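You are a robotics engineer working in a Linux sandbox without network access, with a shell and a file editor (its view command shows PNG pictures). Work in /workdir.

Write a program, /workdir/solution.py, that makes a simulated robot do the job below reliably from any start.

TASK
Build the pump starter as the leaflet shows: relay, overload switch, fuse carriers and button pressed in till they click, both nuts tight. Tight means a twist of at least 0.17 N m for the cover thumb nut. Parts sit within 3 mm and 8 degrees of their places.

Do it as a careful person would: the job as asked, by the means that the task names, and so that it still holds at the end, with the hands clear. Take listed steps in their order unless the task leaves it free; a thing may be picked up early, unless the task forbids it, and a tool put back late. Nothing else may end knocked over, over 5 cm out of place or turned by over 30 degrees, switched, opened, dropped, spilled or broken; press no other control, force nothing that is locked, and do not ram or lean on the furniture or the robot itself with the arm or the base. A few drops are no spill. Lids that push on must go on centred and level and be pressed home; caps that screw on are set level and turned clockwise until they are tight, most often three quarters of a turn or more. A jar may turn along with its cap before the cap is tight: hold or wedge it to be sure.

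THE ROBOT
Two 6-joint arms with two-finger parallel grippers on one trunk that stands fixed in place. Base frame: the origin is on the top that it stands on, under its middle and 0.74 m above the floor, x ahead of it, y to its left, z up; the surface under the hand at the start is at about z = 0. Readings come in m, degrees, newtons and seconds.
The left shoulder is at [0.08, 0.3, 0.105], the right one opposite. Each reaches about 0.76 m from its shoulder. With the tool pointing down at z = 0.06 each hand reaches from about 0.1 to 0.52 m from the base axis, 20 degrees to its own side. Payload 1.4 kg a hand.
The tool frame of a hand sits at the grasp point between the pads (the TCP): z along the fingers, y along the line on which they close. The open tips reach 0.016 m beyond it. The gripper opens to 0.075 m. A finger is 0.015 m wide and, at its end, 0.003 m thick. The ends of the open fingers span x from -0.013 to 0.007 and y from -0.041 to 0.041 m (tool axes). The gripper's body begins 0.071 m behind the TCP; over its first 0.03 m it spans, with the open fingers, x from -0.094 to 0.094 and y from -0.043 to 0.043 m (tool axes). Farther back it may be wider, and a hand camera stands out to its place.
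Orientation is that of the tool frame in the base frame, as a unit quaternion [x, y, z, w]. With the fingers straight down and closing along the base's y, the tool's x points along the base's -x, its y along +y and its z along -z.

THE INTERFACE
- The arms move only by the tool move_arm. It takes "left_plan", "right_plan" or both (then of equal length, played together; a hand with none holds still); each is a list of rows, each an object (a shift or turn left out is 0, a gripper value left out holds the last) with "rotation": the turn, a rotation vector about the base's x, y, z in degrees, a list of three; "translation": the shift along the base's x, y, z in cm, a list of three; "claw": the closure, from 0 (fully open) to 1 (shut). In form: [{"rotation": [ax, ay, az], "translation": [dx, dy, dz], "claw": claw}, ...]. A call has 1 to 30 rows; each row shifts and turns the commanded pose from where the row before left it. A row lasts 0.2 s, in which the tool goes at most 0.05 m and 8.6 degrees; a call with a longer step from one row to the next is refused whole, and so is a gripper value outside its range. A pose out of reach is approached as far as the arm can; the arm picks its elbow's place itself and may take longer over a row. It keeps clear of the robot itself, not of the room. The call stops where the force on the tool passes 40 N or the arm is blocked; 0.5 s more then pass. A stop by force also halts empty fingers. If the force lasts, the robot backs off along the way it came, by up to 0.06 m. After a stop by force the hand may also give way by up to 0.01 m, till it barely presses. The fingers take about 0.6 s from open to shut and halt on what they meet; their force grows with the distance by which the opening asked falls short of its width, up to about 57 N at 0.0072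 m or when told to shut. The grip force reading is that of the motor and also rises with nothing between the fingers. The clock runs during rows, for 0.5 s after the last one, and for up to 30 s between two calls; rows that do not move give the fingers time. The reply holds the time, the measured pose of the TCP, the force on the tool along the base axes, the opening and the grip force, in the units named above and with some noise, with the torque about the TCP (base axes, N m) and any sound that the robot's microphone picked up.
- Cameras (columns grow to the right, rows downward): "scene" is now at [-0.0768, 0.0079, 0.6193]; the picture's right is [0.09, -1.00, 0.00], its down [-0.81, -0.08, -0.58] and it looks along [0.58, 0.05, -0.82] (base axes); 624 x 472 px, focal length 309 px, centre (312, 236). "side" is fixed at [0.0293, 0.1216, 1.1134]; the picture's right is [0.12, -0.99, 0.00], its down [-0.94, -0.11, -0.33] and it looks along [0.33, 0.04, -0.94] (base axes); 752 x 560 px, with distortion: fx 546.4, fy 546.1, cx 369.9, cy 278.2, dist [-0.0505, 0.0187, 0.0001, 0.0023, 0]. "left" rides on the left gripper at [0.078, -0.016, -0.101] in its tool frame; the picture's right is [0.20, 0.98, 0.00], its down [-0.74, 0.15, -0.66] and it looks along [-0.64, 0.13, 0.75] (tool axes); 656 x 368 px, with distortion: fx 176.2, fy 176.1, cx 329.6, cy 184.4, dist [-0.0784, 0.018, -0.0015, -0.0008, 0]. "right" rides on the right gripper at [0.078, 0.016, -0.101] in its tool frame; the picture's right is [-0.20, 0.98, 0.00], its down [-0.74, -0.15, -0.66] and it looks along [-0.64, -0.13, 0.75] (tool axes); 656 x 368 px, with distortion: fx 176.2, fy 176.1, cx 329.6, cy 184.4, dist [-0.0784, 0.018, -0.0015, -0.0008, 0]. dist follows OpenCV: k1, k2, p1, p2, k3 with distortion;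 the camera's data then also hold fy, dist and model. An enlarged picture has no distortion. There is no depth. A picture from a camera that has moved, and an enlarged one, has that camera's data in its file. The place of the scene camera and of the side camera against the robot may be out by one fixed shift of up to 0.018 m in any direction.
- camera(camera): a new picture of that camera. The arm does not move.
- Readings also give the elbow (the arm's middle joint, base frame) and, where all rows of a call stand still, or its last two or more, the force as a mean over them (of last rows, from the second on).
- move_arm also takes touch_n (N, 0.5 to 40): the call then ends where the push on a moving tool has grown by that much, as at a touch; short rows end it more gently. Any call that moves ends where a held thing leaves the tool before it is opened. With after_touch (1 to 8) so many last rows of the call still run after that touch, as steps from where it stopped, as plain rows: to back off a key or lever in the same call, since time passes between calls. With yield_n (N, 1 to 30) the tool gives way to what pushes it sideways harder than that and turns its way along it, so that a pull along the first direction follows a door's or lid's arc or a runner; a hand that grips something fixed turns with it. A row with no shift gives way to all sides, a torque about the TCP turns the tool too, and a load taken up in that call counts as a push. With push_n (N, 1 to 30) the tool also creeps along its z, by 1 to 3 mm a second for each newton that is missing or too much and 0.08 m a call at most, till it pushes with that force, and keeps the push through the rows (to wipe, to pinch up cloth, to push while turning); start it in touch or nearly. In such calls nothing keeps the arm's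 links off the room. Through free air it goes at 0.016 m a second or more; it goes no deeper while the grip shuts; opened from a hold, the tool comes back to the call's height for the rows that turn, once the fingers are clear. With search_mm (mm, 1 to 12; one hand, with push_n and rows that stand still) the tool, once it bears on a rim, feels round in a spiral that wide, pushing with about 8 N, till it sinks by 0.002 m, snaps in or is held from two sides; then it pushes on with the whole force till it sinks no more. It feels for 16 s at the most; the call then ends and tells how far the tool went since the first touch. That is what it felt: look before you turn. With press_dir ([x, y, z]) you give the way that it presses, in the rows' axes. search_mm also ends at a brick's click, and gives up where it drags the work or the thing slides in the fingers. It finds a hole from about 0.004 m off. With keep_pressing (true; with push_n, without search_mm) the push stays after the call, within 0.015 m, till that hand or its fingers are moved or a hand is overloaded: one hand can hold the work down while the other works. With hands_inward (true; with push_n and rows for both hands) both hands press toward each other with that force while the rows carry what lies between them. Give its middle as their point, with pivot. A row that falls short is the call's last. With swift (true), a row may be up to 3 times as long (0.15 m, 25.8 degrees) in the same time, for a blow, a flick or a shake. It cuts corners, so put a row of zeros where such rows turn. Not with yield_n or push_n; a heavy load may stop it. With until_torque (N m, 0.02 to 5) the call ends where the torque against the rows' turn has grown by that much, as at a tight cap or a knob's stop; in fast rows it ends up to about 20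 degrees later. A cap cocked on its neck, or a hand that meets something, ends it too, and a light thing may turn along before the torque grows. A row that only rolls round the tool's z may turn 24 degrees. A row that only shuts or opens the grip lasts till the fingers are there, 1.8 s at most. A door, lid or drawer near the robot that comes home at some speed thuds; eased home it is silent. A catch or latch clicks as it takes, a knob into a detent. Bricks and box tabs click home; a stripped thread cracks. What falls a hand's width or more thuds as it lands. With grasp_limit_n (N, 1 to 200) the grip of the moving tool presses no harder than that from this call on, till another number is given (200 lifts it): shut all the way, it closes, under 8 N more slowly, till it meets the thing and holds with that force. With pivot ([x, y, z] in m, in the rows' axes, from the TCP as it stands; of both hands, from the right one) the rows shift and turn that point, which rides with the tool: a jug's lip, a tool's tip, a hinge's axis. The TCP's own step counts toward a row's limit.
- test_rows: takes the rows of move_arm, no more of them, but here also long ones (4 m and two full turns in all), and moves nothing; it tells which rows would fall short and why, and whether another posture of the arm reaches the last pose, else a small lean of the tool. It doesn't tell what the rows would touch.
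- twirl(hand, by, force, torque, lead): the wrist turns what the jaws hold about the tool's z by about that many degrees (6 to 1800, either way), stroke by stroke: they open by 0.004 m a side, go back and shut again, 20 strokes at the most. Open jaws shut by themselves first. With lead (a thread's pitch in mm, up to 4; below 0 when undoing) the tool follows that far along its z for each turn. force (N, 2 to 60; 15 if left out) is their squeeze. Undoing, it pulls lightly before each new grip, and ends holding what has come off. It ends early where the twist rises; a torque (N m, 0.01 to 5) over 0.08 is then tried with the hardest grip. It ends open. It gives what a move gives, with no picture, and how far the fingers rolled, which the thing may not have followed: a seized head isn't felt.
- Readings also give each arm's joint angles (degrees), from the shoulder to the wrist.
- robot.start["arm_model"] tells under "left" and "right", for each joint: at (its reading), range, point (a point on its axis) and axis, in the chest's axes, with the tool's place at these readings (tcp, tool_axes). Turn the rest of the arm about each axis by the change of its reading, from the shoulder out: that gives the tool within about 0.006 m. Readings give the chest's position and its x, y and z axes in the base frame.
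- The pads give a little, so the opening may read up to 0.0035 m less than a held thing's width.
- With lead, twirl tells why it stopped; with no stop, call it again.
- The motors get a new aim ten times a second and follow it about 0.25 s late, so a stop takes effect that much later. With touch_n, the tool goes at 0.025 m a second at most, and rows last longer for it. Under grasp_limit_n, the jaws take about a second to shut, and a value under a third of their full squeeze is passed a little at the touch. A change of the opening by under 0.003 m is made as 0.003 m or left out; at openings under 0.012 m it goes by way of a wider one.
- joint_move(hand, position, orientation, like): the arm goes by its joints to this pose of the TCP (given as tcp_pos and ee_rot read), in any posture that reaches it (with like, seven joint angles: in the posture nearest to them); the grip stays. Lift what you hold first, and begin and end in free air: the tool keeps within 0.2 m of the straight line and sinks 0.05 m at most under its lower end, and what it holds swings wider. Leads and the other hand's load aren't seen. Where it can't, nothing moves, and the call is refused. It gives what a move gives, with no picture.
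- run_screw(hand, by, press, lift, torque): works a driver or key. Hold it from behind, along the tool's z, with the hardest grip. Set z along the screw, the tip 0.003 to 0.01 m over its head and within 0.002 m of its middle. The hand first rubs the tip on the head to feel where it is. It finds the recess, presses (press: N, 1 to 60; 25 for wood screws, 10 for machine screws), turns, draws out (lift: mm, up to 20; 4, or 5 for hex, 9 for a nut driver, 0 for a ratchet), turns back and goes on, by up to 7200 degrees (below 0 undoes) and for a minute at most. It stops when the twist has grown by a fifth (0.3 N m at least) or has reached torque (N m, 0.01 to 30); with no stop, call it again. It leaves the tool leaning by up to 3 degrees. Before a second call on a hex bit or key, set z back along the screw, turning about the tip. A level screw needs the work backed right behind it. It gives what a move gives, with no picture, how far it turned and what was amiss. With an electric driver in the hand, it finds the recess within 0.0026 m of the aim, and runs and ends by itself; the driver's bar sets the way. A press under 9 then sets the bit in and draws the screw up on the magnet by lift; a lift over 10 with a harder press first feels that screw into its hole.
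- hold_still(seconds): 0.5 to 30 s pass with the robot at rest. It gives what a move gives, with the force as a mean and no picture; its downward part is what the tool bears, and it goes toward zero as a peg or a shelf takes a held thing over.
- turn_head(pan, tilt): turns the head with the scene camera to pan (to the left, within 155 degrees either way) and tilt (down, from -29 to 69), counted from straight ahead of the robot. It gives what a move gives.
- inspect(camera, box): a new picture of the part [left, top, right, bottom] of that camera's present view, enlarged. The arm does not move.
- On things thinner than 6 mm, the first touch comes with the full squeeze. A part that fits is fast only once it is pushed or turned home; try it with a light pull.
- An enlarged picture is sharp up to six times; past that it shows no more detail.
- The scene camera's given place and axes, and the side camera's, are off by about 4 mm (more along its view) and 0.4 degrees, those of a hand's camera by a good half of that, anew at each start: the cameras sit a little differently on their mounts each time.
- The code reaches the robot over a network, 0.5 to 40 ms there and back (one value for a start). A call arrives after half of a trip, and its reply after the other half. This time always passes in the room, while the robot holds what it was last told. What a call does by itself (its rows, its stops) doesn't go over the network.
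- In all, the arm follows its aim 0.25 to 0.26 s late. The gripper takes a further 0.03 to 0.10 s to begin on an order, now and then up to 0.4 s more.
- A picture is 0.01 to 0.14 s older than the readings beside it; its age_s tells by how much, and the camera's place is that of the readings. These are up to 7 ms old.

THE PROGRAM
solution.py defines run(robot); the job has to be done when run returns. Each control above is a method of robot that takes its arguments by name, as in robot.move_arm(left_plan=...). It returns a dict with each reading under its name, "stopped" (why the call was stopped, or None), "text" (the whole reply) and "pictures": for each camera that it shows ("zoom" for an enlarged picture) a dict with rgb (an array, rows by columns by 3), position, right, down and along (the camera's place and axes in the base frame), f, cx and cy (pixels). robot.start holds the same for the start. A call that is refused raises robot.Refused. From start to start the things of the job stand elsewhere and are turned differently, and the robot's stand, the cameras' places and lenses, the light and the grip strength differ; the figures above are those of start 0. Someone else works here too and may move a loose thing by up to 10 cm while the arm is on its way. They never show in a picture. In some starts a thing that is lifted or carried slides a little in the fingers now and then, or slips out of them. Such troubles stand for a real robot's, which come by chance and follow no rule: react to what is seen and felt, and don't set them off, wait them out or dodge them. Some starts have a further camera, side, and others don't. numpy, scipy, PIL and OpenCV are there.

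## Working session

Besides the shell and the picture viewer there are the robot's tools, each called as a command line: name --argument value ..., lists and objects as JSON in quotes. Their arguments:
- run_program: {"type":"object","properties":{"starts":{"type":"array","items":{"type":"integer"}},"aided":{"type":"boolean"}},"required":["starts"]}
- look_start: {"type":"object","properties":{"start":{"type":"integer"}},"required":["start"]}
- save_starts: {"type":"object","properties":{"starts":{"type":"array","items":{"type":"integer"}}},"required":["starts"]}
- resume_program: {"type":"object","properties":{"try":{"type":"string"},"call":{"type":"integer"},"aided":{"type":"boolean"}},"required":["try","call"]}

Start 0 reads:
time: 0.0
left_tcp_pos: [0.3934, 0.2964, 0.1211]
left_ee_rot: [0.0, 1.0, -0.003, -0.02]
left_force: [1.3, -1.0, 1.2]
left_wrist_torque: [0.0, 0.0, -0.02]
left_finger_gap: 0.0751
left_finger_force: 0.0
left_joint angles: [0.4, 26.0, 0.0, 73.9, 82.5, 89.6, 0.4]
left_elbow: [0.1959, 0.2991, 0.3422]
right_tcp_pos: [0.2916, -0.3751, 0.1282]
right_ee_rot: [-0.003, 1.0, 0.004, -0.005]
right_force: [-0.7, 0.3, -0.4]
right_wrist_torque: [-0.03, 0.03, 0.01]
right_finger_gap: 0.0751
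right_finger_force: 0.1
right_joint angles: [-15.4, 3.5, 0.0, 100.4, 76.8, 89.7, -15.8]
right_elbow: [0.0949, -0.3099, 0.3692]
chest position: [0.0001, 0.0, 0.1049]
chest axes: [[1.0, 0.0, 0.0], [0.0, 1.0, 0.0], [0.0, 0.0, 1.0]]
head pan, tilt: [5.4, 54.7]
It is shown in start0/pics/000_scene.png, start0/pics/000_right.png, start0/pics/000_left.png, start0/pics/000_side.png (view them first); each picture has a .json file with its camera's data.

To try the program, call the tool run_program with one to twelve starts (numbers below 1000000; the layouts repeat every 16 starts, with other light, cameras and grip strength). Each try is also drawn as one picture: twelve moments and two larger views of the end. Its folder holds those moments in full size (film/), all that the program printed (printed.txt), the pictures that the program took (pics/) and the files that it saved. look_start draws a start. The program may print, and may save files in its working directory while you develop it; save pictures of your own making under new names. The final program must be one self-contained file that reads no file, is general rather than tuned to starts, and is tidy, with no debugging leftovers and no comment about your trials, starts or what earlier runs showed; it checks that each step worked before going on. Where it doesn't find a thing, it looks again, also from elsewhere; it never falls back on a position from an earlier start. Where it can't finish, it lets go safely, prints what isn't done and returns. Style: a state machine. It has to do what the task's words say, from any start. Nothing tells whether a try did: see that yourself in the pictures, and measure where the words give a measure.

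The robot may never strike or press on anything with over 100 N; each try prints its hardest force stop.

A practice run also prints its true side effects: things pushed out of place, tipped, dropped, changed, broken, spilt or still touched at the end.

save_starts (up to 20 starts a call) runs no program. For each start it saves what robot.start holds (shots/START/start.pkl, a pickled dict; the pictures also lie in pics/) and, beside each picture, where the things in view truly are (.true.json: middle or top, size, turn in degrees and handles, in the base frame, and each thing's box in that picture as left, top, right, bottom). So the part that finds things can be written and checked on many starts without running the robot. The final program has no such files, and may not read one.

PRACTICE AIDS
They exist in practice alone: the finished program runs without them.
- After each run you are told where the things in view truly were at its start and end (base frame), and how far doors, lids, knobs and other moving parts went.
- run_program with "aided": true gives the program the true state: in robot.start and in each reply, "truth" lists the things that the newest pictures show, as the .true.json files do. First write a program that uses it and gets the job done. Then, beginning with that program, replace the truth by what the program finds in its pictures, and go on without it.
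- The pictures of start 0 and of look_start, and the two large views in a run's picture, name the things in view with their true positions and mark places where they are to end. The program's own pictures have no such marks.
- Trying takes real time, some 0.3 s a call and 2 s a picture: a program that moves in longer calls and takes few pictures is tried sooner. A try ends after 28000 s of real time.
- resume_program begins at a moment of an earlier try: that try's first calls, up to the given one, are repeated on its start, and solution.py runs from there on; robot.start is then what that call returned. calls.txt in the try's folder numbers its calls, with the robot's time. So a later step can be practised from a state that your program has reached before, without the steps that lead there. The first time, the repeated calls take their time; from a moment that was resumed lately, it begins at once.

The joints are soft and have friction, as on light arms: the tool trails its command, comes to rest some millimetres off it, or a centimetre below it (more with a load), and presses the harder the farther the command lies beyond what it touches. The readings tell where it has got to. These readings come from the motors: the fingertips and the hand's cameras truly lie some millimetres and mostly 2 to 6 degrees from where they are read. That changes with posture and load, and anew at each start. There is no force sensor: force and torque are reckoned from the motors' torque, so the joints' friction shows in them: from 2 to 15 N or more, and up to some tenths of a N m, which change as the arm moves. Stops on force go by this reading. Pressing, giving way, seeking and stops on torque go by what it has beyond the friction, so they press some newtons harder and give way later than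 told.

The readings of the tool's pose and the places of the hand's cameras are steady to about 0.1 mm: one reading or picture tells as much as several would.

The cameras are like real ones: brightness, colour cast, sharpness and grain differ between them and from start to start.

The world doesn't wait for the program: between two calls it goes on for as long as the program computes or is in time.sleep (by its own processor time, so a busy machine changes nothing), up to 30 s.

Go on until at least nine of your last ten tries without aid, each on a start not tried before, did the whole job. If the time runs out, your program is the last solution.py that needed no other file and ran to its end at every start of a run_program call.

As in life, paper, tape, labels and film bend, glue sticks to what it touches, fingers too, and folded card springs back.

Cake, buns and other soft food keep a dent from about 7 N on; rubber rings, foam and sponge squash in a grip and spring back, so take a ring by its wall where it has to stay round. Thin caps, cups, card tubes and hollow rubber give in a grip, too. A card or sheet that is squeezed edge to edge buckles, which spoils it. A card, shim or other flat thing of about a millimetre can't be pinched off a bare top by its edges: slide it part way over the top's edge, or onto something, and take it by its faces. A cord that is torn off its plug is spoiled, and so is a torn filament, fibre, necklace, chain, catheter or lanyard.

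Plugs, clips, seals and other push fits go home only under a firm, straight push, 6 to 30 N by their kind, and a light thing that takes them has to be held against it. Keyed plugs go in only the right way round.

```bash
cd /workdir; ls -laR . | head -50; cat start0/pics/*.json; nproc; free -g; python3 -V
```

```text
.:
total 16
drwxr-xr-x  4 agent agent 4096 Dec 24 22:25 .
drwxr-xr-x 22 root  root  4096 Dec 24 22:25 ..
drwxr-xr-x  2 agent agent 4096 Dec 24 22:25 pics
drwxr-xr-x  3 agent agent 4096 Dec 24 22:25 start0

./pics:
total 8
drwxr-xr-x 2 agent agent 4096 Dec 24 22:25 .
drwxr-xr-x 4 agent agent 4096 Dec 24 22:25 ..

./start0:
total 12
drwxr-xr-x 3 agent agent 4096 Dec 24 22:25 .
drwxr-xr-x 4 agent agent 4096 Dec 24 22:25 ..
drwxr-xr-x 2 agent agent 4096 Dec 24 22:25 pics

./start0/pics:
total 1624
drwxr-xr-x 2 agent agent   4096 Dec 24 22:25 .
drwxr-xr-x 3 agent agent   4096 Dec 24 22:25 ..
-rw-r--r-- 1 agent agent    275 Jan  1  1970 000_left.json
-rw-r--r-- 1 agent agent 372877 Jan  1  1970 000_left.png
-rw-r--r-- 1 agent agent    279 Jan  1  1970 000_right.json
-rw-r--r-- 1 agent agent 313304 Jan  1  1970 000_right.png
-rw-r--r-- 1 agent agent    199 Jan  1  1970 000_scene.json
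-rw-r--r-- 1 agent agent 421044 Jan  1  1970 000_scene.png
-rw-r--r-- 1 agent agent    274 Jan  1  1970 000_side.json
-rw-r--r-- 1 agent agent 523013 Jan  1  1970 000_side.png
{"position": [0.3203, 0.2806, 0.2243], "right": [-0.2047, 0.9789, 0.0024], "down": [0.764, 0.1582, 0.6256], "along": [0.612, 0.1299, -0.7801], "f": 176.2, "cx": 329.6, "cy": 184.4, "fy": 176.1, "dist": [-0.0784, 0.018, -0.0015, -0.0008, 0], "model": "radial", "age_s": 0.045}{"position": [0.2141, -0.3604, 0.2294], "right": [0.1955, 0.9807, 0.0071], "down": [0.7457, -0.1533, 0.6484], "along": [0.6369, -0.1215, -0.7613], "f": 176.2, "cx": 329.6, "cy": 184.4, "fy": 176.1, "dist": [-0.0784, 0.018, -0.0015, -0.0008, 0], "model": "radial", "age_s": 0.025}{"position": [-0.0768, 0.0079, 0.6193], "right": [0.0937, -0.9956, 0.0], "down": [-0.8123, -0.0765, -0.5782], "along": [0.5757, 0.0542, -0.8159], "f": 308.9, "cx": 312.0, "cy": 236.0, "age_s": 0.051}{"position": [0.0293, 0.1216, 1.1134], "right": [0.1185, -0.993, 0.0], "down": [-0.9369, -0.1118, -0.3313], "along": [0.329, 0.0393, -0.9435], "f": 546.4, "cx": 369.9, "cy": 278.2, "fy": 546.1, "dist": [-0.0505, 0.0187, 0.0001, 0.0023, 0], "model": "radial", "age_s": 0.045}2
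               total        used        free      shared  buff/cache   available
Mem:               3           0           3           0           0           3
Swap:              0           0           0
Python 3.13.15
```

View /workdir/start0/pics/000_scene.png

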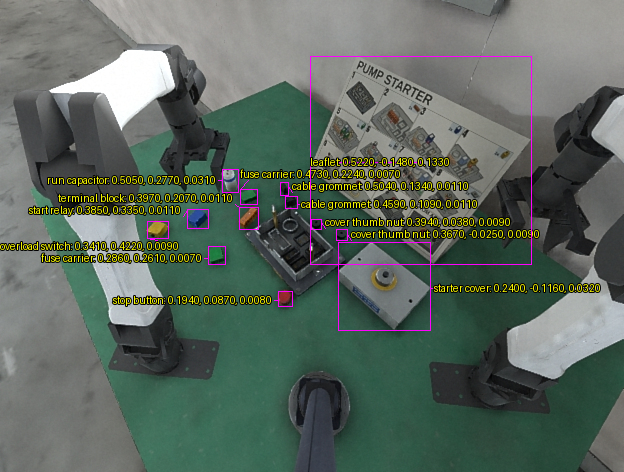

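View /workdir/start0/pics/000_side.png

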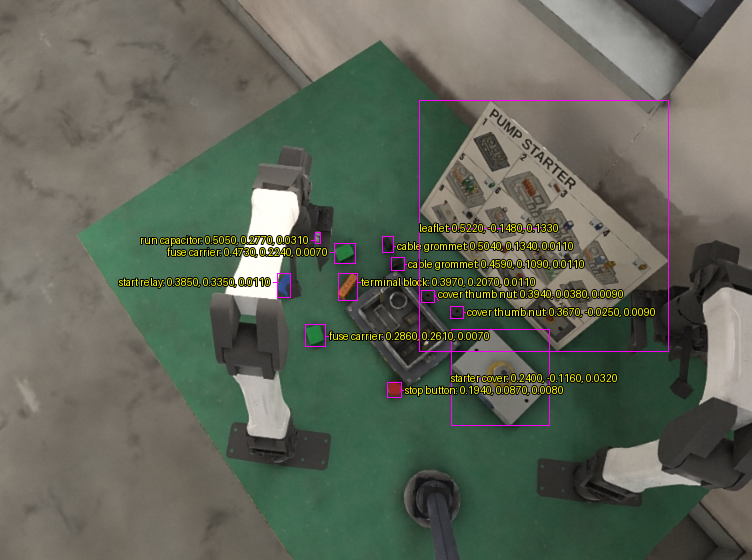

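View /workdir/start0/pics/000_left.png

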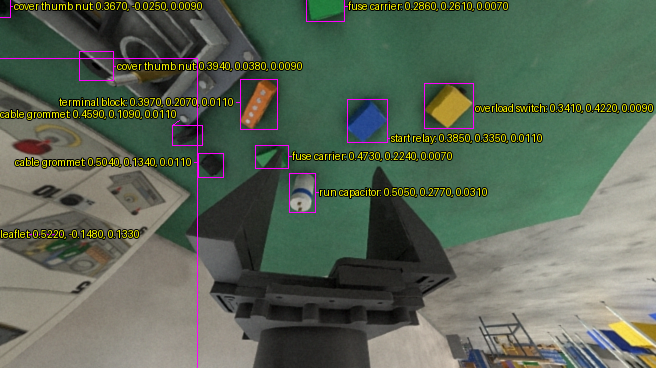

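View /workdir/start0/pics/000_right.png

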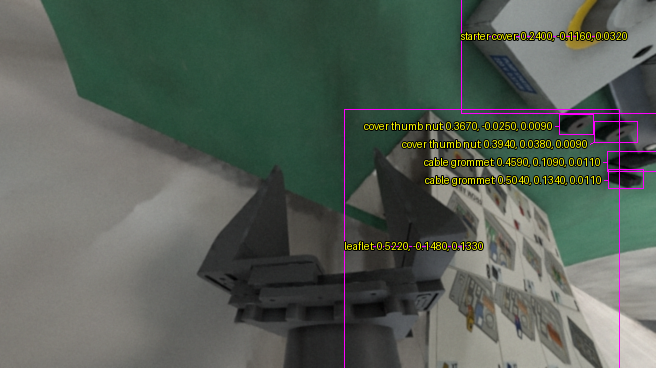

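save_starts --starts '[0,1,2,3,4,5,6,7,8,9,10,11,12,13,14,15]'

```text
shots/0: start.pkl, pics/000_scene.true.json, pics/000_right.true.json, pics/000_left.true.json, pics/000_side.true.json
shots/1: start.pkl, pics/000_scene.true.json, pics/000_right.true.json, pics/000_left.true.json, pics/000_side.true.json
shots/2: start.pkl, pics/000_scene.true.json, pics/000_right.true.json, pics/000_left.true.json, pics/000_side.true.json
shots/3: start.pkl, pics/000_scene.true.json, pics/000_right.true.json, pics/000_left.true.json, pics/000_side.true.json
shots/4: start.pkl, pics/000_scene.true.json, pics/000_right.true.json, pics/000_left.true.json, pics/000_side.true.json
shots/5: start.pkl, pics/000_scene.true.json, pics/000_right.true.json, pics/000_left.true.json, pics/000_side.true.json
shots/6: start.pkl, pics/000_scene.true.json, pics/000_right.true.json, pics/000_left.true.json, pics/000_side.true.json
shots/7: start.pkl, pics/000_scene.true.json, pics/000_right.true.json, pics/000_left.true.json, pics/000_side.true.json
shots/8: start.pkl, pics/000_scene.true.json, pics/000_right.true.json, pics/000_left.true.json, pics/000_side.true.json
shots/9: start.pkl, pics/000_scene.true.json, pics/000_right.true.json, pics/000_left.true.json, pics/000_side.true.json
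shots/10: start.pkl, pics/000_scene.true.json, pics/000_right.true.json, pics/000_left.true.json, pics/000_side.true.json
shots/11: start.pkl, pics/000_scene.true.json, pics/000_right.true.json, pics/000_left.true.json, pics/000_side.true.json
shots/12: start.pkl, pics/000_scene.true.json, pics/000_right.true.json, pics/000_left.true.json, pics/000_side.true.json
shots/13: start.pkl, pics/000_scene.true.json, pics/000_right.true.json, pics/000_left.true.json, pics/000_side.true.json
shots/14: start.pkl, pics/000_scene.true.json, pics/000_right.true.json, pics/000_left.true.json, pics/000_side.true.json
shots/15: start.pkl, pics/000_scene.true.json, pics/000_right.true.json, pics/000_left.true.json, pics/000_side.true.json
```

```bash
cd /workdir; ls -R shots | head -40; cat shots/0/pics/*scene*.true.json; python3 -c "
import pickle
s=pickle.load(open('shots/0/start.pkl','rb'))
for k,v in s.items():
    if k=='pictures':
        for c,p in v.items(): print(c,{a:(b if a!='rgb' else b.shape) for a,b in p.items()})
    else: print(k,v)
"; pip list 2>/dev/null
```

```text
shots:
0
1
10
11
12
13
14
15
2
3
4
5
6
7
8
9

shots/0:
pics
start.pkl

shots/0/pics:
000_left.json
000_left.png
000_left.true.json
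000_right.json
000_right.png
000_right.true.json
000_scene.json
000_scene.png
000_scene.true.json
000_side.json
000_side.png
000_side.true.json

shots/1:
pics
start.pkl

{"time_s": 0.0, "things": [{"name": "run capacitor", "centre": [0.505, 0.277, 0.031], "size": [0.03, 0.03, 0.061], "yaw": 12.0, "tilt": 0, "foot_top_z": [0.0, 0.061], "box": [222, 169, 238, 192]}, {"name": "terminal block", "centre": [0.397, 0.207, 0.011], "size": [0.054, 0.016, 0.022], "yaw": 154.0, "tilt": 0, "foot_top_z": [0.0, 0.022], "box": [239, 207, 258, 229]}, {"name": "cable grommet", "centre": [0.504, 0.134, 0.011], "size": [0.026, 0.012, 0.023], "yaw": -146.0, "tilt": 0, "foot_top_z": [0.0, 0.023], "box": [280, 182, 288, 195]}, {"name": "cable grommet", "centre": [0.459, 0.109, 0.011], "size": [0.026, 0.012, 0.023], "yaw": 121.0, "tilt": 0, "foot_top_z": [0.0, 0.023], "box": [285, 196, 297, 208]}, {"name": "starter cover", "centre": [0.24, -0.116, 0.032], "size": [0.156, 0.106, 0.064], "yaw": -131.0, "tilt": 0, "foot_top_z": [0.0, 0.064], "box": [338, 242, 430, 330]}, {"name": "start relay", "centre": [0.385, 0.335, 0.011], "size": [0.022, 0.028, 0.038], "yaw": 153.0, "tilt": 90, "foot_top_z": [0.0, 0.022], "box": [187, 209, 208, 228]}, {"name": "overload switch", "centre": [0.341, 0.422, 0.009], "size": [0.018, 0.032, 0.039], "yaw": -15.0, "tilt": 90, "foot_top_z": [0.0, 0.018], "box": [147, 221, 168, 238]}, {"name": "fuse carrier", "centre": [0.473, 0.224, 0.007], "size": [0.014, 0.036, 0.03], "yaw": -145.0, "tilt": 90, "foot_top_z": [0.0, 0.014], "box": [240, 189, 257, 204]}, {"name": "fuse carrier", "centre": [0.286, 0.261, 0.007], "size": [0.014, 0.036, 0.03], "yaw": 115.0, "tilt": 90, "foot_top_z": [0.0, 0.014], "box": [208, 246, 225, 264]}, {"name": "cover thumb nut", "centre": [0.394,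 0.038, 0.009], "size": [0.024, 0.024, 0.017], "yaw": -100.0, "tilt": 0, "foot_top_z": [0.0, 0.017], "box": [311, 219, 321, 229]}, {"name": "cover thumb nut", "centre": [0.367, -0.025, 0.009], "size": [0.024, 0.024, 0.017], "yaw": 103.0, "tilt": 0, "foot_top_z": [0.0, 0.017], "box": [336, 229, 347, 240]}, {"name": "stop button", "centre": [0.194, 0.087, 0.008], "size": [0.028, 0.028, 0.016], "yaw": 29.0, "tilt": 0, "foot_top_z": [0.0, 0.016], "box": [278, 291, 292, 306]}, {"name": "leaflet", "centre": [0.522, -0.148, 0.133], "size": [0.42, 0.193, 0.265], "yaw": -133.0, "tilt": 0, "foot_top_z": [0.0, 0.265], "box": [310, 56, 531, 264]}]}stopped None
text time: 0.0
left_tcp_pos: [0.3934, 0.2964, 0.1211]
left_ee_rot: [0.0, 1.0, -0.003, -0.02]
left_force: [1.3, -1.0, 1.2]
left_wrist_torque: [0.0, 0.0, -0.02]
left_finger_gap: 0.0751
left_finger_force: 0.0
left_joint angles: [0.4, 26.0, 0.0, 73.9, 82.5, 89.6, 0.4]
left_elbow: [0.1959, 0.2991, 0.3422]
right_tcp_pos: [0.2916, -0.3751, 0.1282]
right_ee_rot: [-0.003, 1.0, 0.004, -0.005]
right_force: [-0.7, 0.3, -0.4]
right_wrist_torque: [-0.03, 0.03, 0.01]
right_finger_gap: 0.0751
right_finger_force: 0.1
right_joint angles: [-15.4, 3.5, 0.0, 100.4, 76.8, 89.7, -15.8]
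right_elbow: [0.0949, -0.3099, 0.3692]
chest position: [0.0001, 0.0, 0.1049]
chest axes: [[1.0, 0.0, 0.0], [0.0, 1.0, 0.0], [0.0, 0.0, 1.0]]
head pan, tilt: [5.4, 54.7]
time 0.0
left_tcp_pos [0.3934, 0.2964, 0.1211]
left_ee_rot [0.0, 1.0, -0.003, -0.02]
left_force [1.3, -1.0, 1.2]
left_wrist_torque [0.0, 0.0, -0.02]
left_finger_gap 0.0751
left_finger_force 0.0
left_joint angles [0.4, 26.0, 0.0, 73.9, 82.5, 89.6, 0.4]
left_elbow [0.1959, 0.2991, 0.3422]
right_tcp_pos [0.2916, -0.3751, 0.1282]
right_ee_rot [-0.003, 1.0, 0.004, -0.005]
right_force [-0.7, 0.3, -0.4]
right_wrist_torque [-0.03, 0.03, 0.01]
right_finger_gap 0.0751
right_finger_force 0.1
right_joint angles [-15.4, 3.5, 0.0, 100.4, 76.8, 89.7, -15.8]
right_elbow [0.0949, -0.3099, 0.3692]
chest position [0.0001, 0.0, 0.1049]
chest axes [[1.0, 0.0, 0.0], [0.0, 1.0, 0.0], [0.0, 0.0, 1.0]]
head pan, tilt [5.4, 54.7]
scene {'position': array([-0.0768,  0.0079,  0.6193]), 'right': array([ 0.0937, -0.9956,  0.    ]), 'down': array([-0.8123, -0.0765, -0.5782]), 'along': array([ 0.5757,  0.0542, -0.8159]), 'f': 308.9, 'cx': 312.0, 'cy': 236.0, 'age_s': 0.051, 'rgb': (472, 624, 3)}
right {'position': array([ 0.2141, -0.3604,  0.2294]), 'right': array([0.1955, 0.9807, 0.0071]), 'down': array([ 0.7457, -0.1533,  0.6484]), 'along': array([ 0.6369, -0.1215, -0.7613]), 'f': 176.2, 'cx': 329.6, 'cy': 184.4, 'fy': 176.1, 'dist': array([-0.0784,  0.018 , -0.0015, -0.0008,  0.    ]), 'model': 'radial', 'age_s': 0.025, 'rgb': (368, 656, 3)}
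left {'position': array([0.3203, 0.2806, 0.2243]), 'right': array([-0.2047,  0.9789,  0.0024]), 'down': array([0.764 , 0.1582, 0.6256]), 'along': array([ 0.612 ,  0.1299, -0.7801]), 'f': 176.2, 'cx': 329.6, 'cy': 184.4, 'fy': 176.1, 'dist': array([-0.0784,  0.018 , -0.0015, -0.0008,  0.    ]), 'model': 'radial', 'age_s': 0.045, 'rgb': (368, 656, 3)}
side {'position': array([0.0293, 0.1216, 1.1134]), 'right': array([ 0.1185, -0.993 ,  0.    ]), 'down': array([-0.9369, -0.1118, -0.3313]), 'along': array([ 0.329 ,  0.0393, -0.9435]), 'f': 546.4, 'cx': 369.9, 'cy': 278.2, 'fy': 546.1, 'dist': array([-0.0505,  0.0187,  0.0001,  0.0023,  0.    ]), 'model': 'radial', 'age_s': 0.045, 'rgb': (560, 752, 3)}
arm_model {'left': {'at': [0.36, 25.99, 0.0, 73.89, 82.46, 89.64, 0.39], 'range': [[-148.0, 173.0], [-88.0, 118.0], [0.0, 0.0], [2.0, 175.0], [-88.0, 88.0], [2.0, 178.0], [-118.0, 118.0]], 'point': [[0.06, 0.3, -0.0409], [0.08, 0.2998, 0.0], [0.08, 0.2998, 0.0], [0.1957, 0.2991, 0.2373], [0.4473, 0.2976, 0.2544], [0.4838, 0.2973, 0.1789], [0.4429, 0.2974, 0.1452]], 'axis': [[0.0, 0.0, -1.0], [0.0063, 1.0, 0.0], [0.0, 0.0, 0.0], [0.0063, 1.0, 0.0], [0.0063, 1.0, 0.0], [0.9992, -0.0062, -0.0407], [0.0408, 0.0061, 0.9992]], 'slides': [False, False, False, False, False, False, False], 'tcp': [0.3936, 0.2966, 0.0161], 'tool_axes': [[-0.9992, -0.0006, 0.0408], [-0.0009, 1.0, -0.0061], [-0.0408, -0.0061, -0.9992]]}, 'right': {'at': [-15.38, 3.51, 0.0, 100.39, 76.77, 89.67, -15.76], 'range': [[-148.0, 173.0], [-88.0, 118.0], [0.0, 0.0], [2.0, 175.0], [-88.0, 88.0], [2.0, 178.0], [-118.0, 118.0]], 'point': [[0.06, -0.3, -0.0409], [0.0793, -0.3053, 0.0], [0.0793, -0.3053, 0.0], [0.0949, -0.3096, 0.2635], [0.3381, -0.3765, 0.2629], [0.3753, -0.3867, 0.1884], [0.3369, -0.3759, 0.1536]], 'axis':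 [[0.0, 0.0, 1.0], [0.2652, 0.9642, 0.0], [0.0, 0.0, 0.0], [0.2652, 0.9642, 0.0], [0.2652, 0.9642, 0.0], [-0.9641, 0.2651, 0.0118], [-0.0098, 0.0087, -0.9999]], 'slides': [False, False, False, False, False, False, False], 'tcp': [0.2916, -0.3751, 0.023], 'tool_axes': [[-0.9999, -0.0067, 0.0098], [-0.0066, 0.9999, 0.0087], [-0.0098, 0.0087, -0.9999]]}}
```

```bash
cd /workdir; python3 -c "
import numpy, scipy, cv2, PIL; print(numpy.__version__, scipy.__version__, cv2.__version__, PIL.__version__)
import importlib
for m in ['matplotlib','torch','sklearn','skimage','numba','mujoco']:
    print(m, importlib.util.find_spec(m) is not None)
"; which gcc g++ cc clang
python3 -c "
import cv2, numpy as np
ims=[cv2.imread(f'shots/{i}/pics/000_scene.png') for i in range(16)]
print([im.shape for im in ims])
ims=[cv2.resize(im,(480,363)) for im in ims]
cv2.imwrite('/tmp/a.png',np.vstack([np.hstack(ims[r*4:r*4+4]) for r in range(4)]))
"
```

```text
2.3.5 1.16.1 4.12.0 12.3.0
matplotlib False
torch False
sklearn False
skimage False
numba False
mujoco True
[(472, 624, 3), (472, 624, 3), (472, 624, 3), (472, 624, 3), (472, 624, 3), (472, 624, 3), (472, 624, 3), (472, 624, 3), (472, 624, 3), (472, 624, 3), (472, 624, 3), (472, 624, 3), (472, 624, 3), (472, 624, 3), (472, 624, 3), (472, 624, 3)]which: no gcc in (/usr/local/sbin:/usr/local/bin:/usr/sbin:/usr/bin:/sbin:/bin)
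which: no g++ in (/usr/local/sbin:/usr/local/bin:/usr/sbin:/usr/bin:/sbin:/bin)
which: no cc in (/usr/local/sbin:/usr/local/bin:/usr/sbin:/usr/bin:/sbin:/bin)
which: no clang in (/usr/local/sbin:/usr/local/bin:/usr/sbin:/usr/bin:/sbin:/bin)
```

View /tmp/a.png

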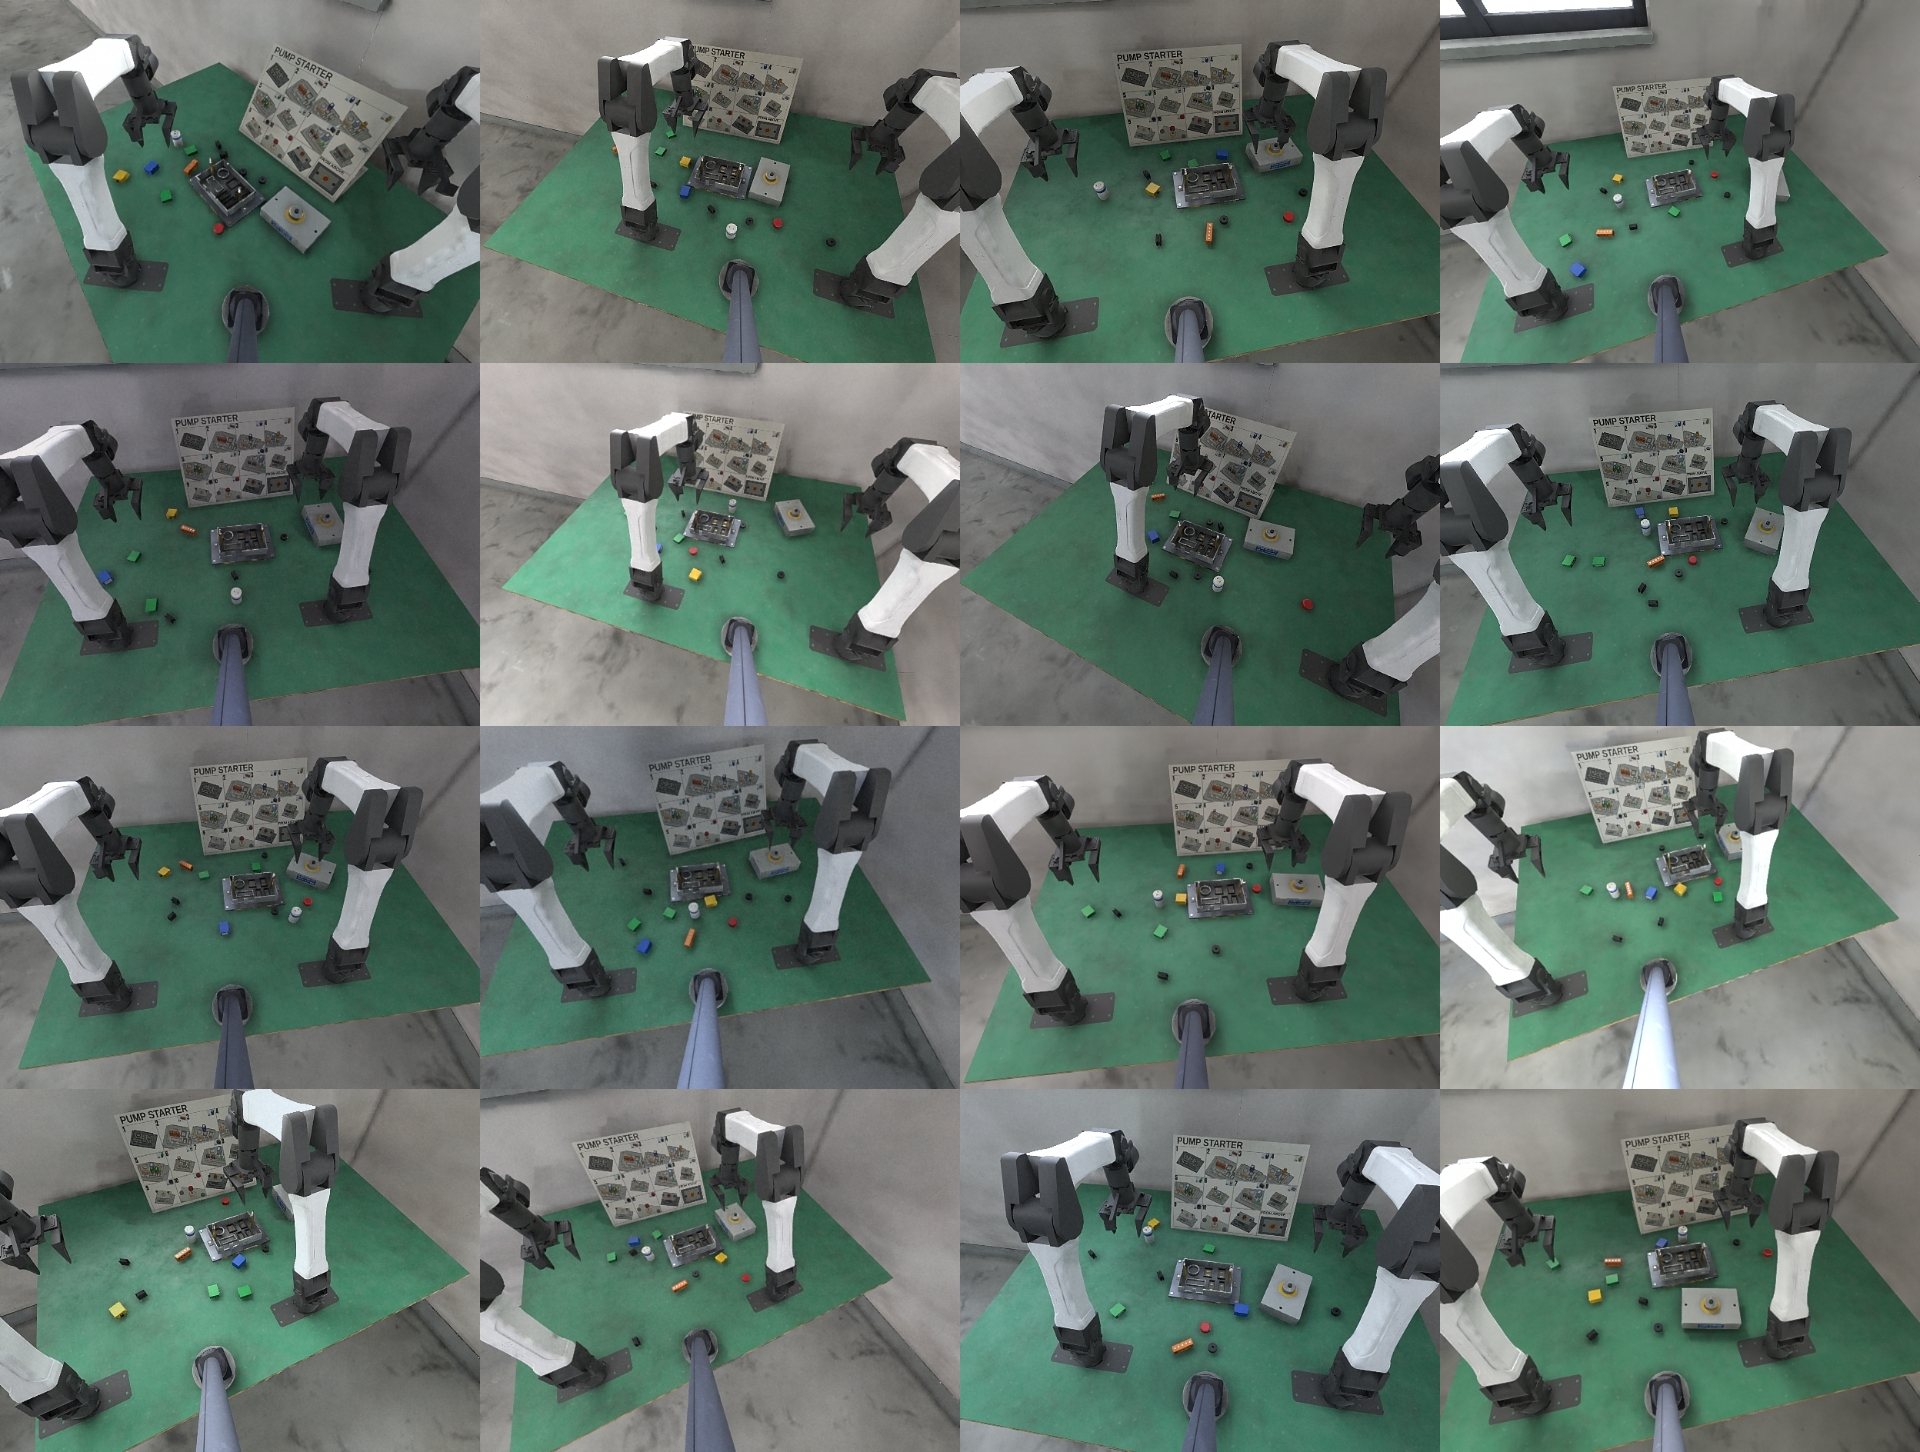

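```bash
cd /workdir; cat > solution.py <<'EOF'
import numpy as np
from PIL import Image
def run(robot):
    print(robot.start.get('truth'))
    def z(cam, box, name):
        r = robot.inspect(camera=cam, box=box)
        p = r['pictures']['zoom']
        print(name, {a:(b if a!='rgb' else b.shape) for a,b in p.items()}, r['time'])
        Image.fromarray(p['rgb']).save(name+'.png')
        return r
    r=z('scene',[275,50,460,200],'leaf_all')
    print(r['text'])
    for j in range(3):
        for i in range(3):
            z('scene',[275+i*55,60+j*40,275+i*55+75,60+j*40+56],f'leaf_{j}{i}')
    z('scene',[265,210,369,288],'base')
    z('scene',[390,215,494,310],'cover')
EOF
```

```text
(no output)
```

run_program --starts '[14]' --aided true

```text
start 14: the program crashed; ended at 0 s after 1 calls; force stops 0; side effects: none; picture: runs/002_start14/film.png
truly, at the start (base frame, m): run capacitor middle [0.466, 0.261, 0.031], turned 163.0 degrees; terminal block middle [0.108, 0.074, 0.011], turned -57.0 degrees; cable grommet middle [0.314, 0.184, 0.011], turned 38.0 degrees; cable grommet middle [0.367, 0.431, 0.011], turned 54.0 degrees; starter cover middle [0.304, -0.196, 0.032], turned -20.0 degrees; start relay middle [0.234, -0.07, 0.011], turned 87.0 degrees; overload switch middle [0.538, 0.267, 0.009], turned -33.0 degrees; fuse carrier middle [0.183, 0.276, 0.007], turned 59.0 degrees; fuse carrier middle [0.451, 0.048, 0.007], turned 167.0 degrees; cover thumb nut middle [0.268, -0.333, 0.009], turned -10.0 degrees; cover thumb nut middle [0.116, -0.003, 0.009], turned -17.0 degrees; stop button middle [0.169, 0.023, 0.008], turned 113.0 degrees; leaflet middle [0.629, -0.01, 0.133], turned -91.0 degrees
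truly, at the end (base frame, m): run capacitor middle [0.466, 0.261, 0.031], turned 163.0 degrees; terminal block middle [0.108, 0.074, 0.011], turned -57.0 degrees; cable grommet middle [0.314, 0.184, 0.011], turned 38.0 degrees; cable grommet middle [0.367, 0.431, 0.011], turned 54.0 degrees; starter cover middle [0.304, -0.196, 0.032], turned -20.0 degrees; start relay middle [0.234, -0.07, 0.011], turned 87.0 degrees; overload switch middle [0.538, 0.267, 0.009], turned -33.0 degrees; fuse carrier middle [0.183, 0.276, 0.007], turned 59.0 degrees; fuse carrier middle [0.451, 0.048, 0.007], turned 167.0 degrees; cover thumb nut middle [0.268, -0.333, 0.009], turned -10.0 degrees; cover thumb nut middle [0.116, -0.003, 0.009], turned -17.0 degrees; stop button middle [0.169, 0.023, 0.008], turned 113.0 degrees; leaflet middle [0.629, -0.01, 0.133], turned -91.0 degrees
[{'name': 'run capacitor', 'centre': [0.466, 0.261, 0.031], 'size': [0.03, 0.03, 0.061], 'yaw': 163.0, 'tilt': 0, 'foot_top_z': [0.0, 0.061]}, {'name': 'terminal block', 'centre': [0.108, 0.074, 0.011], 'size': [0.054, 0.016, 0.022], 'yaw': -57.0, 'tilt': 0, 'foot_top_z': [0.0, 0.022]}, {'name': 'cable grommet', 'centre': [0.314, 0.184, 0.011], 'size': [0.026, 0.012, 0.023], 'yaw': 38.0, 'tilt': 0, 'foot_top_z': [0.0, 0.023]}, {'name': 'cable grommet', 'centre': [0.367, 0.431, 0.011], 'size': [0.026, 0.012, 0.023], 'yaw': 54.0, 'tilt': 0, 'foot_top_z': [0.0, 0.023]}, {'name': 'starter cover', 'centre': [0.304, -0.196, 0.032], 'size': [0.156, 0.106, 0.064], 'yaw': -20.0, 'tilt': 0, 'foot_top_z': [0.0, 0.064]}, {'name': 'start relay', 'centre': [0.234, -0.07, 0.011], 'size': [0.022, 0.028, 0.038], 'yaw': 87.0, 'tilt': 90, 'foot_top_z': [0.0, 0.022]}, {'name': 'overload switch', 'centre': [0.538, 0.267, 0.009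], 'size': [0.018, 0.032, 0.039], 'yaw': -33.0, 'tilt': 90, 'foot_top_z': [0.0, 0.018]}, {'name': 'fuse carrier', 'centre': [0.183, 0.276, 0.007], 'size': [0.014, 0.036, 0.03], 'yaw': 59.0, 'tilt': 90, 'foot_top_z': [0.0, 0.014]}, {'name': 'fuse carrier', 'centre': [0.451, 0.048, 0.007], 'size': [0.014, 0.036, 0.03], 'yaw': 167.0, 'tilt': 90, 'foot_top_z': [0.0, 0.014]}, {'name': 'cover thumb nut', 'centre': [0.268, -0.333, 0.009], 'size': [0.024, 0.024, 0.017], 'yaw': -10.0, 'tilt': 0, 'foot_top_z': [0.0, 0.017]}, {'name': 'cover thumb nut', 'centre': [0.116, -0.003, 0.009], 'size': [0.024, 0.024, 0.017], 'yaw': -17.0, 'tilt': 0, 'foot_top_z': [0.0, 0.017]}, {'name': 'stop button', 'centre': [0.169, 0.023, 0.008], 'size': [0.028, 0.028, 0.016], 'yaw': 113.0, 'tilt': 0, 'foot_top_z': [0.0, 0.016]}, {'name': 'leaflet', 'centre': [0.629, -0.01, 0.133], 'size': [0.42, 0.193, 0.265], 'yaw': -91.0, 'tilt': 0, 'foot_top_z': [0.0, 0.265]}]
Traceback (most recent call last):
  File "solution.py", line 11, in run
    r=z('scene',[275,50,460,200],'leaf_all')
  File "solution.py", line 8, in z
    print(name, {a:(b if a!='rgb' else b.shape) for a,b in p.items()}, r['time'])
                                                                       ~^^^^^^^^
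KeyError: 'time'
```

```bash
cd /workdir; sed -i "s/, r\['time'\])/)/" solution.py
```

```text
(no output)
```

run_program --starts '[14]'

```text
start 14: the program ran to its end; ended at 3 s after 12 calls; force stops 0; side effects: none; picture: runs/003_start14/film.png
truly, at the start (base frame, m): run capacitor middle [0.466, 0.261, 0.031], turned 163.0 degrees; terminal block middle [0.108, 0.074, 0.011], turned -57.0 degrees; cable grommet middle [0.314, 0.184, 0.011], turned 38.0 degrees; cable grommet middle [0.367, 0.431, 0.011], turned 54.0 degrees; starter cover middle [0.304, -0.196, 0.032], turned -20.0 degrees; start relay middle [0.234, -0.07, 0.011], turned 87.0 degrees; overload switch middle [0.538, 0.267, 0.009], turned -33.0 degrees; fuse carrier middle [0.183, 0.276, 0.007], turned 59.0 degrees; fuse carrier middle [0.451, 0.048, 0.007], turned 167.0 degrees; cover thumb nut middle [0.268, -0.333, 0.009], turned -10.0 degrees; cover thumb nut middle [0.116, -0.003, 0.009], turned -17.0 degrees; stop button middle [0.169, 0.023, 0.008], turned 113.0 degrees; leaflet middle [0.629, -0.01, 0.133], turned -91.0 degrees
truly, at the end (base frame, m): run capacitor middle [0.466, 0.261, 0.031], turned 163.0 degrees; terminal block middle [0.108, 0.074, 0.011], turned -57.0 degrees; cable grommet middle [0.314, 0.184, 0.011], turned 38.0 degrees; cable grommet middle [0.367, 0.431, 0.011], turned 54.0 degrees; starter cover middle [0.304, -0.196, 0.032], turned -20.0 degrees; start relay middle [0.234, -0.07, 0.011], turned 87.0 degrees; overload switch middle [0.538, 0.267, 0.009], turned -33.0 degrees; fuse carrier middle [0.183, 0.276, 0.007], turned 59.0 degrees; fuse carrier middle [0.451, 0.048, 0.007], turned 167.0 degrees;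 cover thumb nut middle [0.268, -0.333, 0.009], turned -10.0 degrees; cover thumb nut middle [0.116, -0.003, 0.009], turned -17.0 degrees; stop button middle [0.169, 0.023, 0.008], turned 113.0 degrees; leaflet middle [0.629, -0.01, 0.133], turned -91.0 degrees
076]), 'f': 2551.2, 'cx': -149.8, 'cy': 1467.4, 'age_s': 0.13, 'rgb': (472, 624, 3)}
leaf_02 {'position': array([-0.0763,  0.0118,  0.6206]), 'right': array([ 0.14  , -0.9902,  0.    ]), 'down': array([-0.7996, -0.113 , -0.5898]), 'along': array([ 0.584 ,  0.0826, -0.8076]), 'f': 2551.2, 'cx': -607.4, 'cy': 1467.4, 'age_s': 0.13, 'rgb': (472, 624, 3)}
leaf_10 {'position': array([-0.0763,  0.0118,  0.6206]), 'right': array([ 0.14  , -0.9902,  0.    ]), 'down': array([-0.7996, -0.113 , -0.5898]), 'along': array([ 0.584 ,  0.0826, -0.8076]), 'f': 2551.2, 'cx': 307.8, 'cy': 1134.6, 'age_s': 0.106, 'rgb': (472, 624, 3)}
leaf_11 {'position': array([-0.0763,  0.0118,  0.6206]), 'right': array([ 0.14  , -0.9902,  0.    ]), 'down': array([-0.7996, -0.113 , -0.5898]), 'along': array([ 0.584 ,  0.0826, -0.8076]), 'f': 2551.2, 'cx': -149.8, 'cy': 1134.6, 'age_s': 0.115, 'rgb': (472, 624, 3)}
leaf_12 {'position': array([-0.0763,  0.0118,  0.6206]), 'right': array([ 0.14  , -0.9902,  0.    ]), 'down': array([-0.7996, -0.113 , -0.5898]), 'along': array([ 0.584 ,  0.0826, -0.8076]), 'f': 2551.2, 'cx': -607.4, 'cy': 1134.6, 'age_s': 0.118, 'rgb': (472, 624, 3)}
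leaf_20 {'position': array([-0.0763,  0.0118,  0.6206]), 'right': array([ 0.14  , -0.9902,  0.    ]), 'down': array([-0.7996, -0.113 , -0.5898]), 'along': array([ 0.584 ,  0.0826, -0.8076]), 'f': 2551.2, 'cx': 307.8, 'cy': 801.8, 'age_s': 0.131, 'rgb': (472, 624, 3)}
leaf_21 {'position': array([-0.0763,  0.0118,  0.6206]), 'right': array([ 0.14  , -0.9902,  0.    ]), 'down': array([-0.7996, -0.113 , -0.5898]), 'along': array([ 0.584 ,  0.0826, -0.8076]), 'f': 2551.2, 'cx': -149.8, 'cy': 801.8, 'age_s': 0.101, 'rgb': (472, 624, 3)}
leaf_22 {'position': array([-0.0763,  0.0118,  0.6206]), 'right': array([ 0.14  , -0.9902,  0.    ]), 'down': array([-0.7996, -0.113 , -0.5898]), 'along': array([ 0.584 ,  0.0826, -0.8076]), 'f': 2551.2, 'cx': -607.4, 'cy': 801.8, 'age_s': 0.13, 'rgb': (472, 624, 3)}
base {'position': array([-0.0763,  0.0118,  0.6206]), 'right': array([ 0.14  , -0.9902,  0.    ]), 'down': array([-0.7996, -0.113 , -0.5898]), 'along': array([ 0.584 ,  0.0826, -0.8076]), 'f': 1839.8, 'cx': 282.0, 'cy': 158.0, 'age_s': 0.119, 'rgb': (472, 624, 3)}
cover {'position': array([-0.0763,  0.0118,  0.6206]), 'right': array([ 0.14  , -0.9902,  0.    ]), 'down': array([-0.7996, -0.113 , -0.5898]), 'along': array([ 0.584 ,  0.0826, -0.8076]), 'f': 1523.5, 'cx': -333.9, 'cy': 104.3, 'age_s': 0.102, 'rgb': (472, 624, 3)}
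```

```bash
cd /workdir; ls . runs/003_start14 runs/003_start14/*/ | head -80; head -12 runs/003_start14/printed.txt | cut -c1-600; cat runs/003_start14/calls.txt | head -5
```

```text
.:
pics
runs
shots
solution.py
start0

runs/003_start14:
base.png
calls.txt
cover.png
film
film.png
leaf_00.png
leaf_01.png
leaf_02.png
leaf_10.png
leaf_11.png
leaf_12.png
leaf_20.png
leaf_21.png
leaf_22.png
leaf_all.png
pics
printed.txt
solution.py

runs/003_start14/film/:
00_0s.png
01_0s.png
02_0s.png
03_0s.png
04_0s.png
05_0s.png
06_3s.png
07_3s.png
08_3s.png
09_3s.png
10_3s.png
11_3s.png

runs/003_start14/pics/:
000_left.json
000_left.png
000_right.json
000_right.png
000_scene.json
000_scene.png
000_side.json
000_side.png
001_zoom.json
001_zoom.png
002_zoom.json
002_zoom.png
003_zoom.json
003_zoom.png
004_zoom.json
004_zoom.png
005_zoom.json
005_zoom.png
006_zoom.json
006_zoom.png
007_zoom.json
007_zoom.png
008_zoom.json
008_zoom.png
009_zoom.json
009_zoom.png
010_zoom.json
010_zoom.png
011_zoom.json
011_zoom.png
012_zoom.json
012_zoom.png
None
leaf_all {'position': array([-0.0763,  0.0118,  0.6206]), 'right': array([ 0.14  , -0.9902,  0.    ]), 'down': array([-0.7996, -0.113 , -0.5898]), 'along': array([ 0.584 ,  0.0826, -0.8076]), 'f': 964.9, 'cx': 137.4, 'cy': 585.3, 'age_s': 0.125, 'rgb': (472, 624, 3)}
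3.15 times; it has an f, cx and cy of its own
leaf_00 {'position': array([-0.0763,  0.0118,  0.6206]), 'right': array([ 0.14  , -0.9902,  0.    ]), 'down': array([-0.7996, -0.113 , -0.5898]), 'along': array([ 0.584 ,  0.0826, -0.8076]), 'f': 2551.2, 'cx': 307.8, 'cy': 1467.4, 'age_s': 0.131, 'rgb': (472, 624, 3)}
leaf_01 {'position': array([-0.0763,  0.0118,  0.6206]), 'right': array([ 0.14  , -0.9902,  0.    ]), 'down': array([-0.7996, -0.113 , -0.5898]), 'along': array([ 0.584 ,  0.0826, -0.8076]), 'f': 2551.2, 'cx': -149.8, 'cy': 1467.4, 'age_s': 0.13, 'rgb': (472, 624, 3)}
leaf_02 {'position': array([-0.0763,  0.0118,  0.6206]), 'right': array([ 0.14  , -0.9902,  0.    ]), 'down': array([-0.7996, -0.113 , -0.5898]), 'along': array([ 0.584 ,  0.0826, -0.8076]), 'f': 2551.2, 'cx': -607.4, 'cy': 1467.4, 'age_s': 0.13, 'rgb': (472, 624, 3)}
leaf_10 {'position': array([-0.0763,  0.0118,  0.6206]), 'right': array([ 0.14  , -0.9902,  0.    ]), 'down': array([-0.7996, -0.113 , -0.5898]), 'along': array([ 0.584 ,  0.0826, -0.8076]), 'f': 2551.2, 'cx': 307.8, 'cy': 1134.6, 'age_s': 0.106, 'rgb': (472, 624, 3)}
leaf_11 {'position': array([-0.0763,  0.0118,  0.6206]), 'right': array([ 0.14  , -0.9902,  0.    ]), 'down': array([-0.7996, -0.113 , -0.5898]), 'along': array([ 0.584 ,  0.0826, -0.8076]), 'f': 2551.2, 'cx': -149.8, 'cy': 1134.6, 'age_s': 0.115, 'rgb': (472, 624, 3)}
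leaf_12 {'position': array([-0.0763,  0.0118,  0.6206]), 'right': array([ 0.14  , -0.9902,  0.    ]), 'down': array([-0.7996, -0.113 , -0.5898]), 'along': array([ 0.584 ,  0.0826, -0.8076]), 'f': 2551.2, 'cx': -607.4, 'cy': 1134.6, 'age_s': 0.118, 'rgb': (472, 624, 3)}
leaf_20 {'position': array([-0.0763,  0.0118,  0.6206]), 'right': array([ 0.14  , -0.9902,  0.    ]), 'down': array([-0.7996, -0.113 , -0.5898]), 'along': array([ 0.584 ,  0.0826, -0.8076]), 'f': 2551.2, 'cx': 307.8, 'cy': 801.8, 'age_s': 0.131, 'rgb': (472, 624, 3)}
leaf_21 {'position': array([-0.0763,  0.0118,  0.6206]), 'right': array([ 0.14  , -0.9902,  0.    ]), 'down': array([-0.7996, -0.113 , -0.5898]), 'along': array([ 0.584 ,  0.0826, -0.8076]), 'f': 2551.2, 'cx': -149.8, 'cy': 801.8, 'age_s': 0.101, 'rgb': (472, 624, 3)}
leaf_22 {'position': array([-0.0763,  0.0118,  0.6206]), 'right': array([ 0.14  , -0.9902,  0.    ]), 'down': array([-0.7996, -0.113 , -0.5898]), 'along': array([ 0.584 ,  0.0826, -0.8076]), 'f': 2551.2, 'cx': -607.4, 'cy': 801.8, 'age_s': 0.13, 'rgb': (472, 624, 3)}
1 0.1 s inspect
2 0.3 s inspect
3 0.5 s inspect
4 0.7 s inspect
5 1.0 s inspect
```

```bash
cd /workdir; cat > mont.py <<'EOF'
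import sys, cv2, numpy as np
# usage: mont.py cols scale files...
cols=int(sys.argv[1]); sc=float(sys.argv[2]); fs=sys.argv[3:]
ims=[cv2.imread(f) for f in fs]
h,w=ims[0].shape[:2]; h=int(h*sc); w=int(w*sc)
out=[]
for f,im in zip(fs,ims):
    s=min(w/im.shape[1],h/im.shape[0])
    im=cv2.resize(im,None,fx=s,fy=s,interpolation=cv2.INTER_AREA if s<1 else cv2.INTER_CUBIC)
    c=np.zeros((h,w,3),np.uint8); c[:im.shape[0],:im.shape[1]]=im[:h,:w]
    cv2.putText(c,f.split('/')[-1][:-4],(3,12),0,0.45,(0,255,255),1); out.append(c)
while len(out)%cols: out.append(np.zeros((h,w,3),np.uint8))
cv2.imwrite('/tmp/a.png',np.vstack([np.hstack(out[i:i+cols]) for i in range(0,len(out),cols)]))
EOF
python3 mont.py 3 1 runs/003_start14/leaf_[012]?.png
```

```text
(no output)
```

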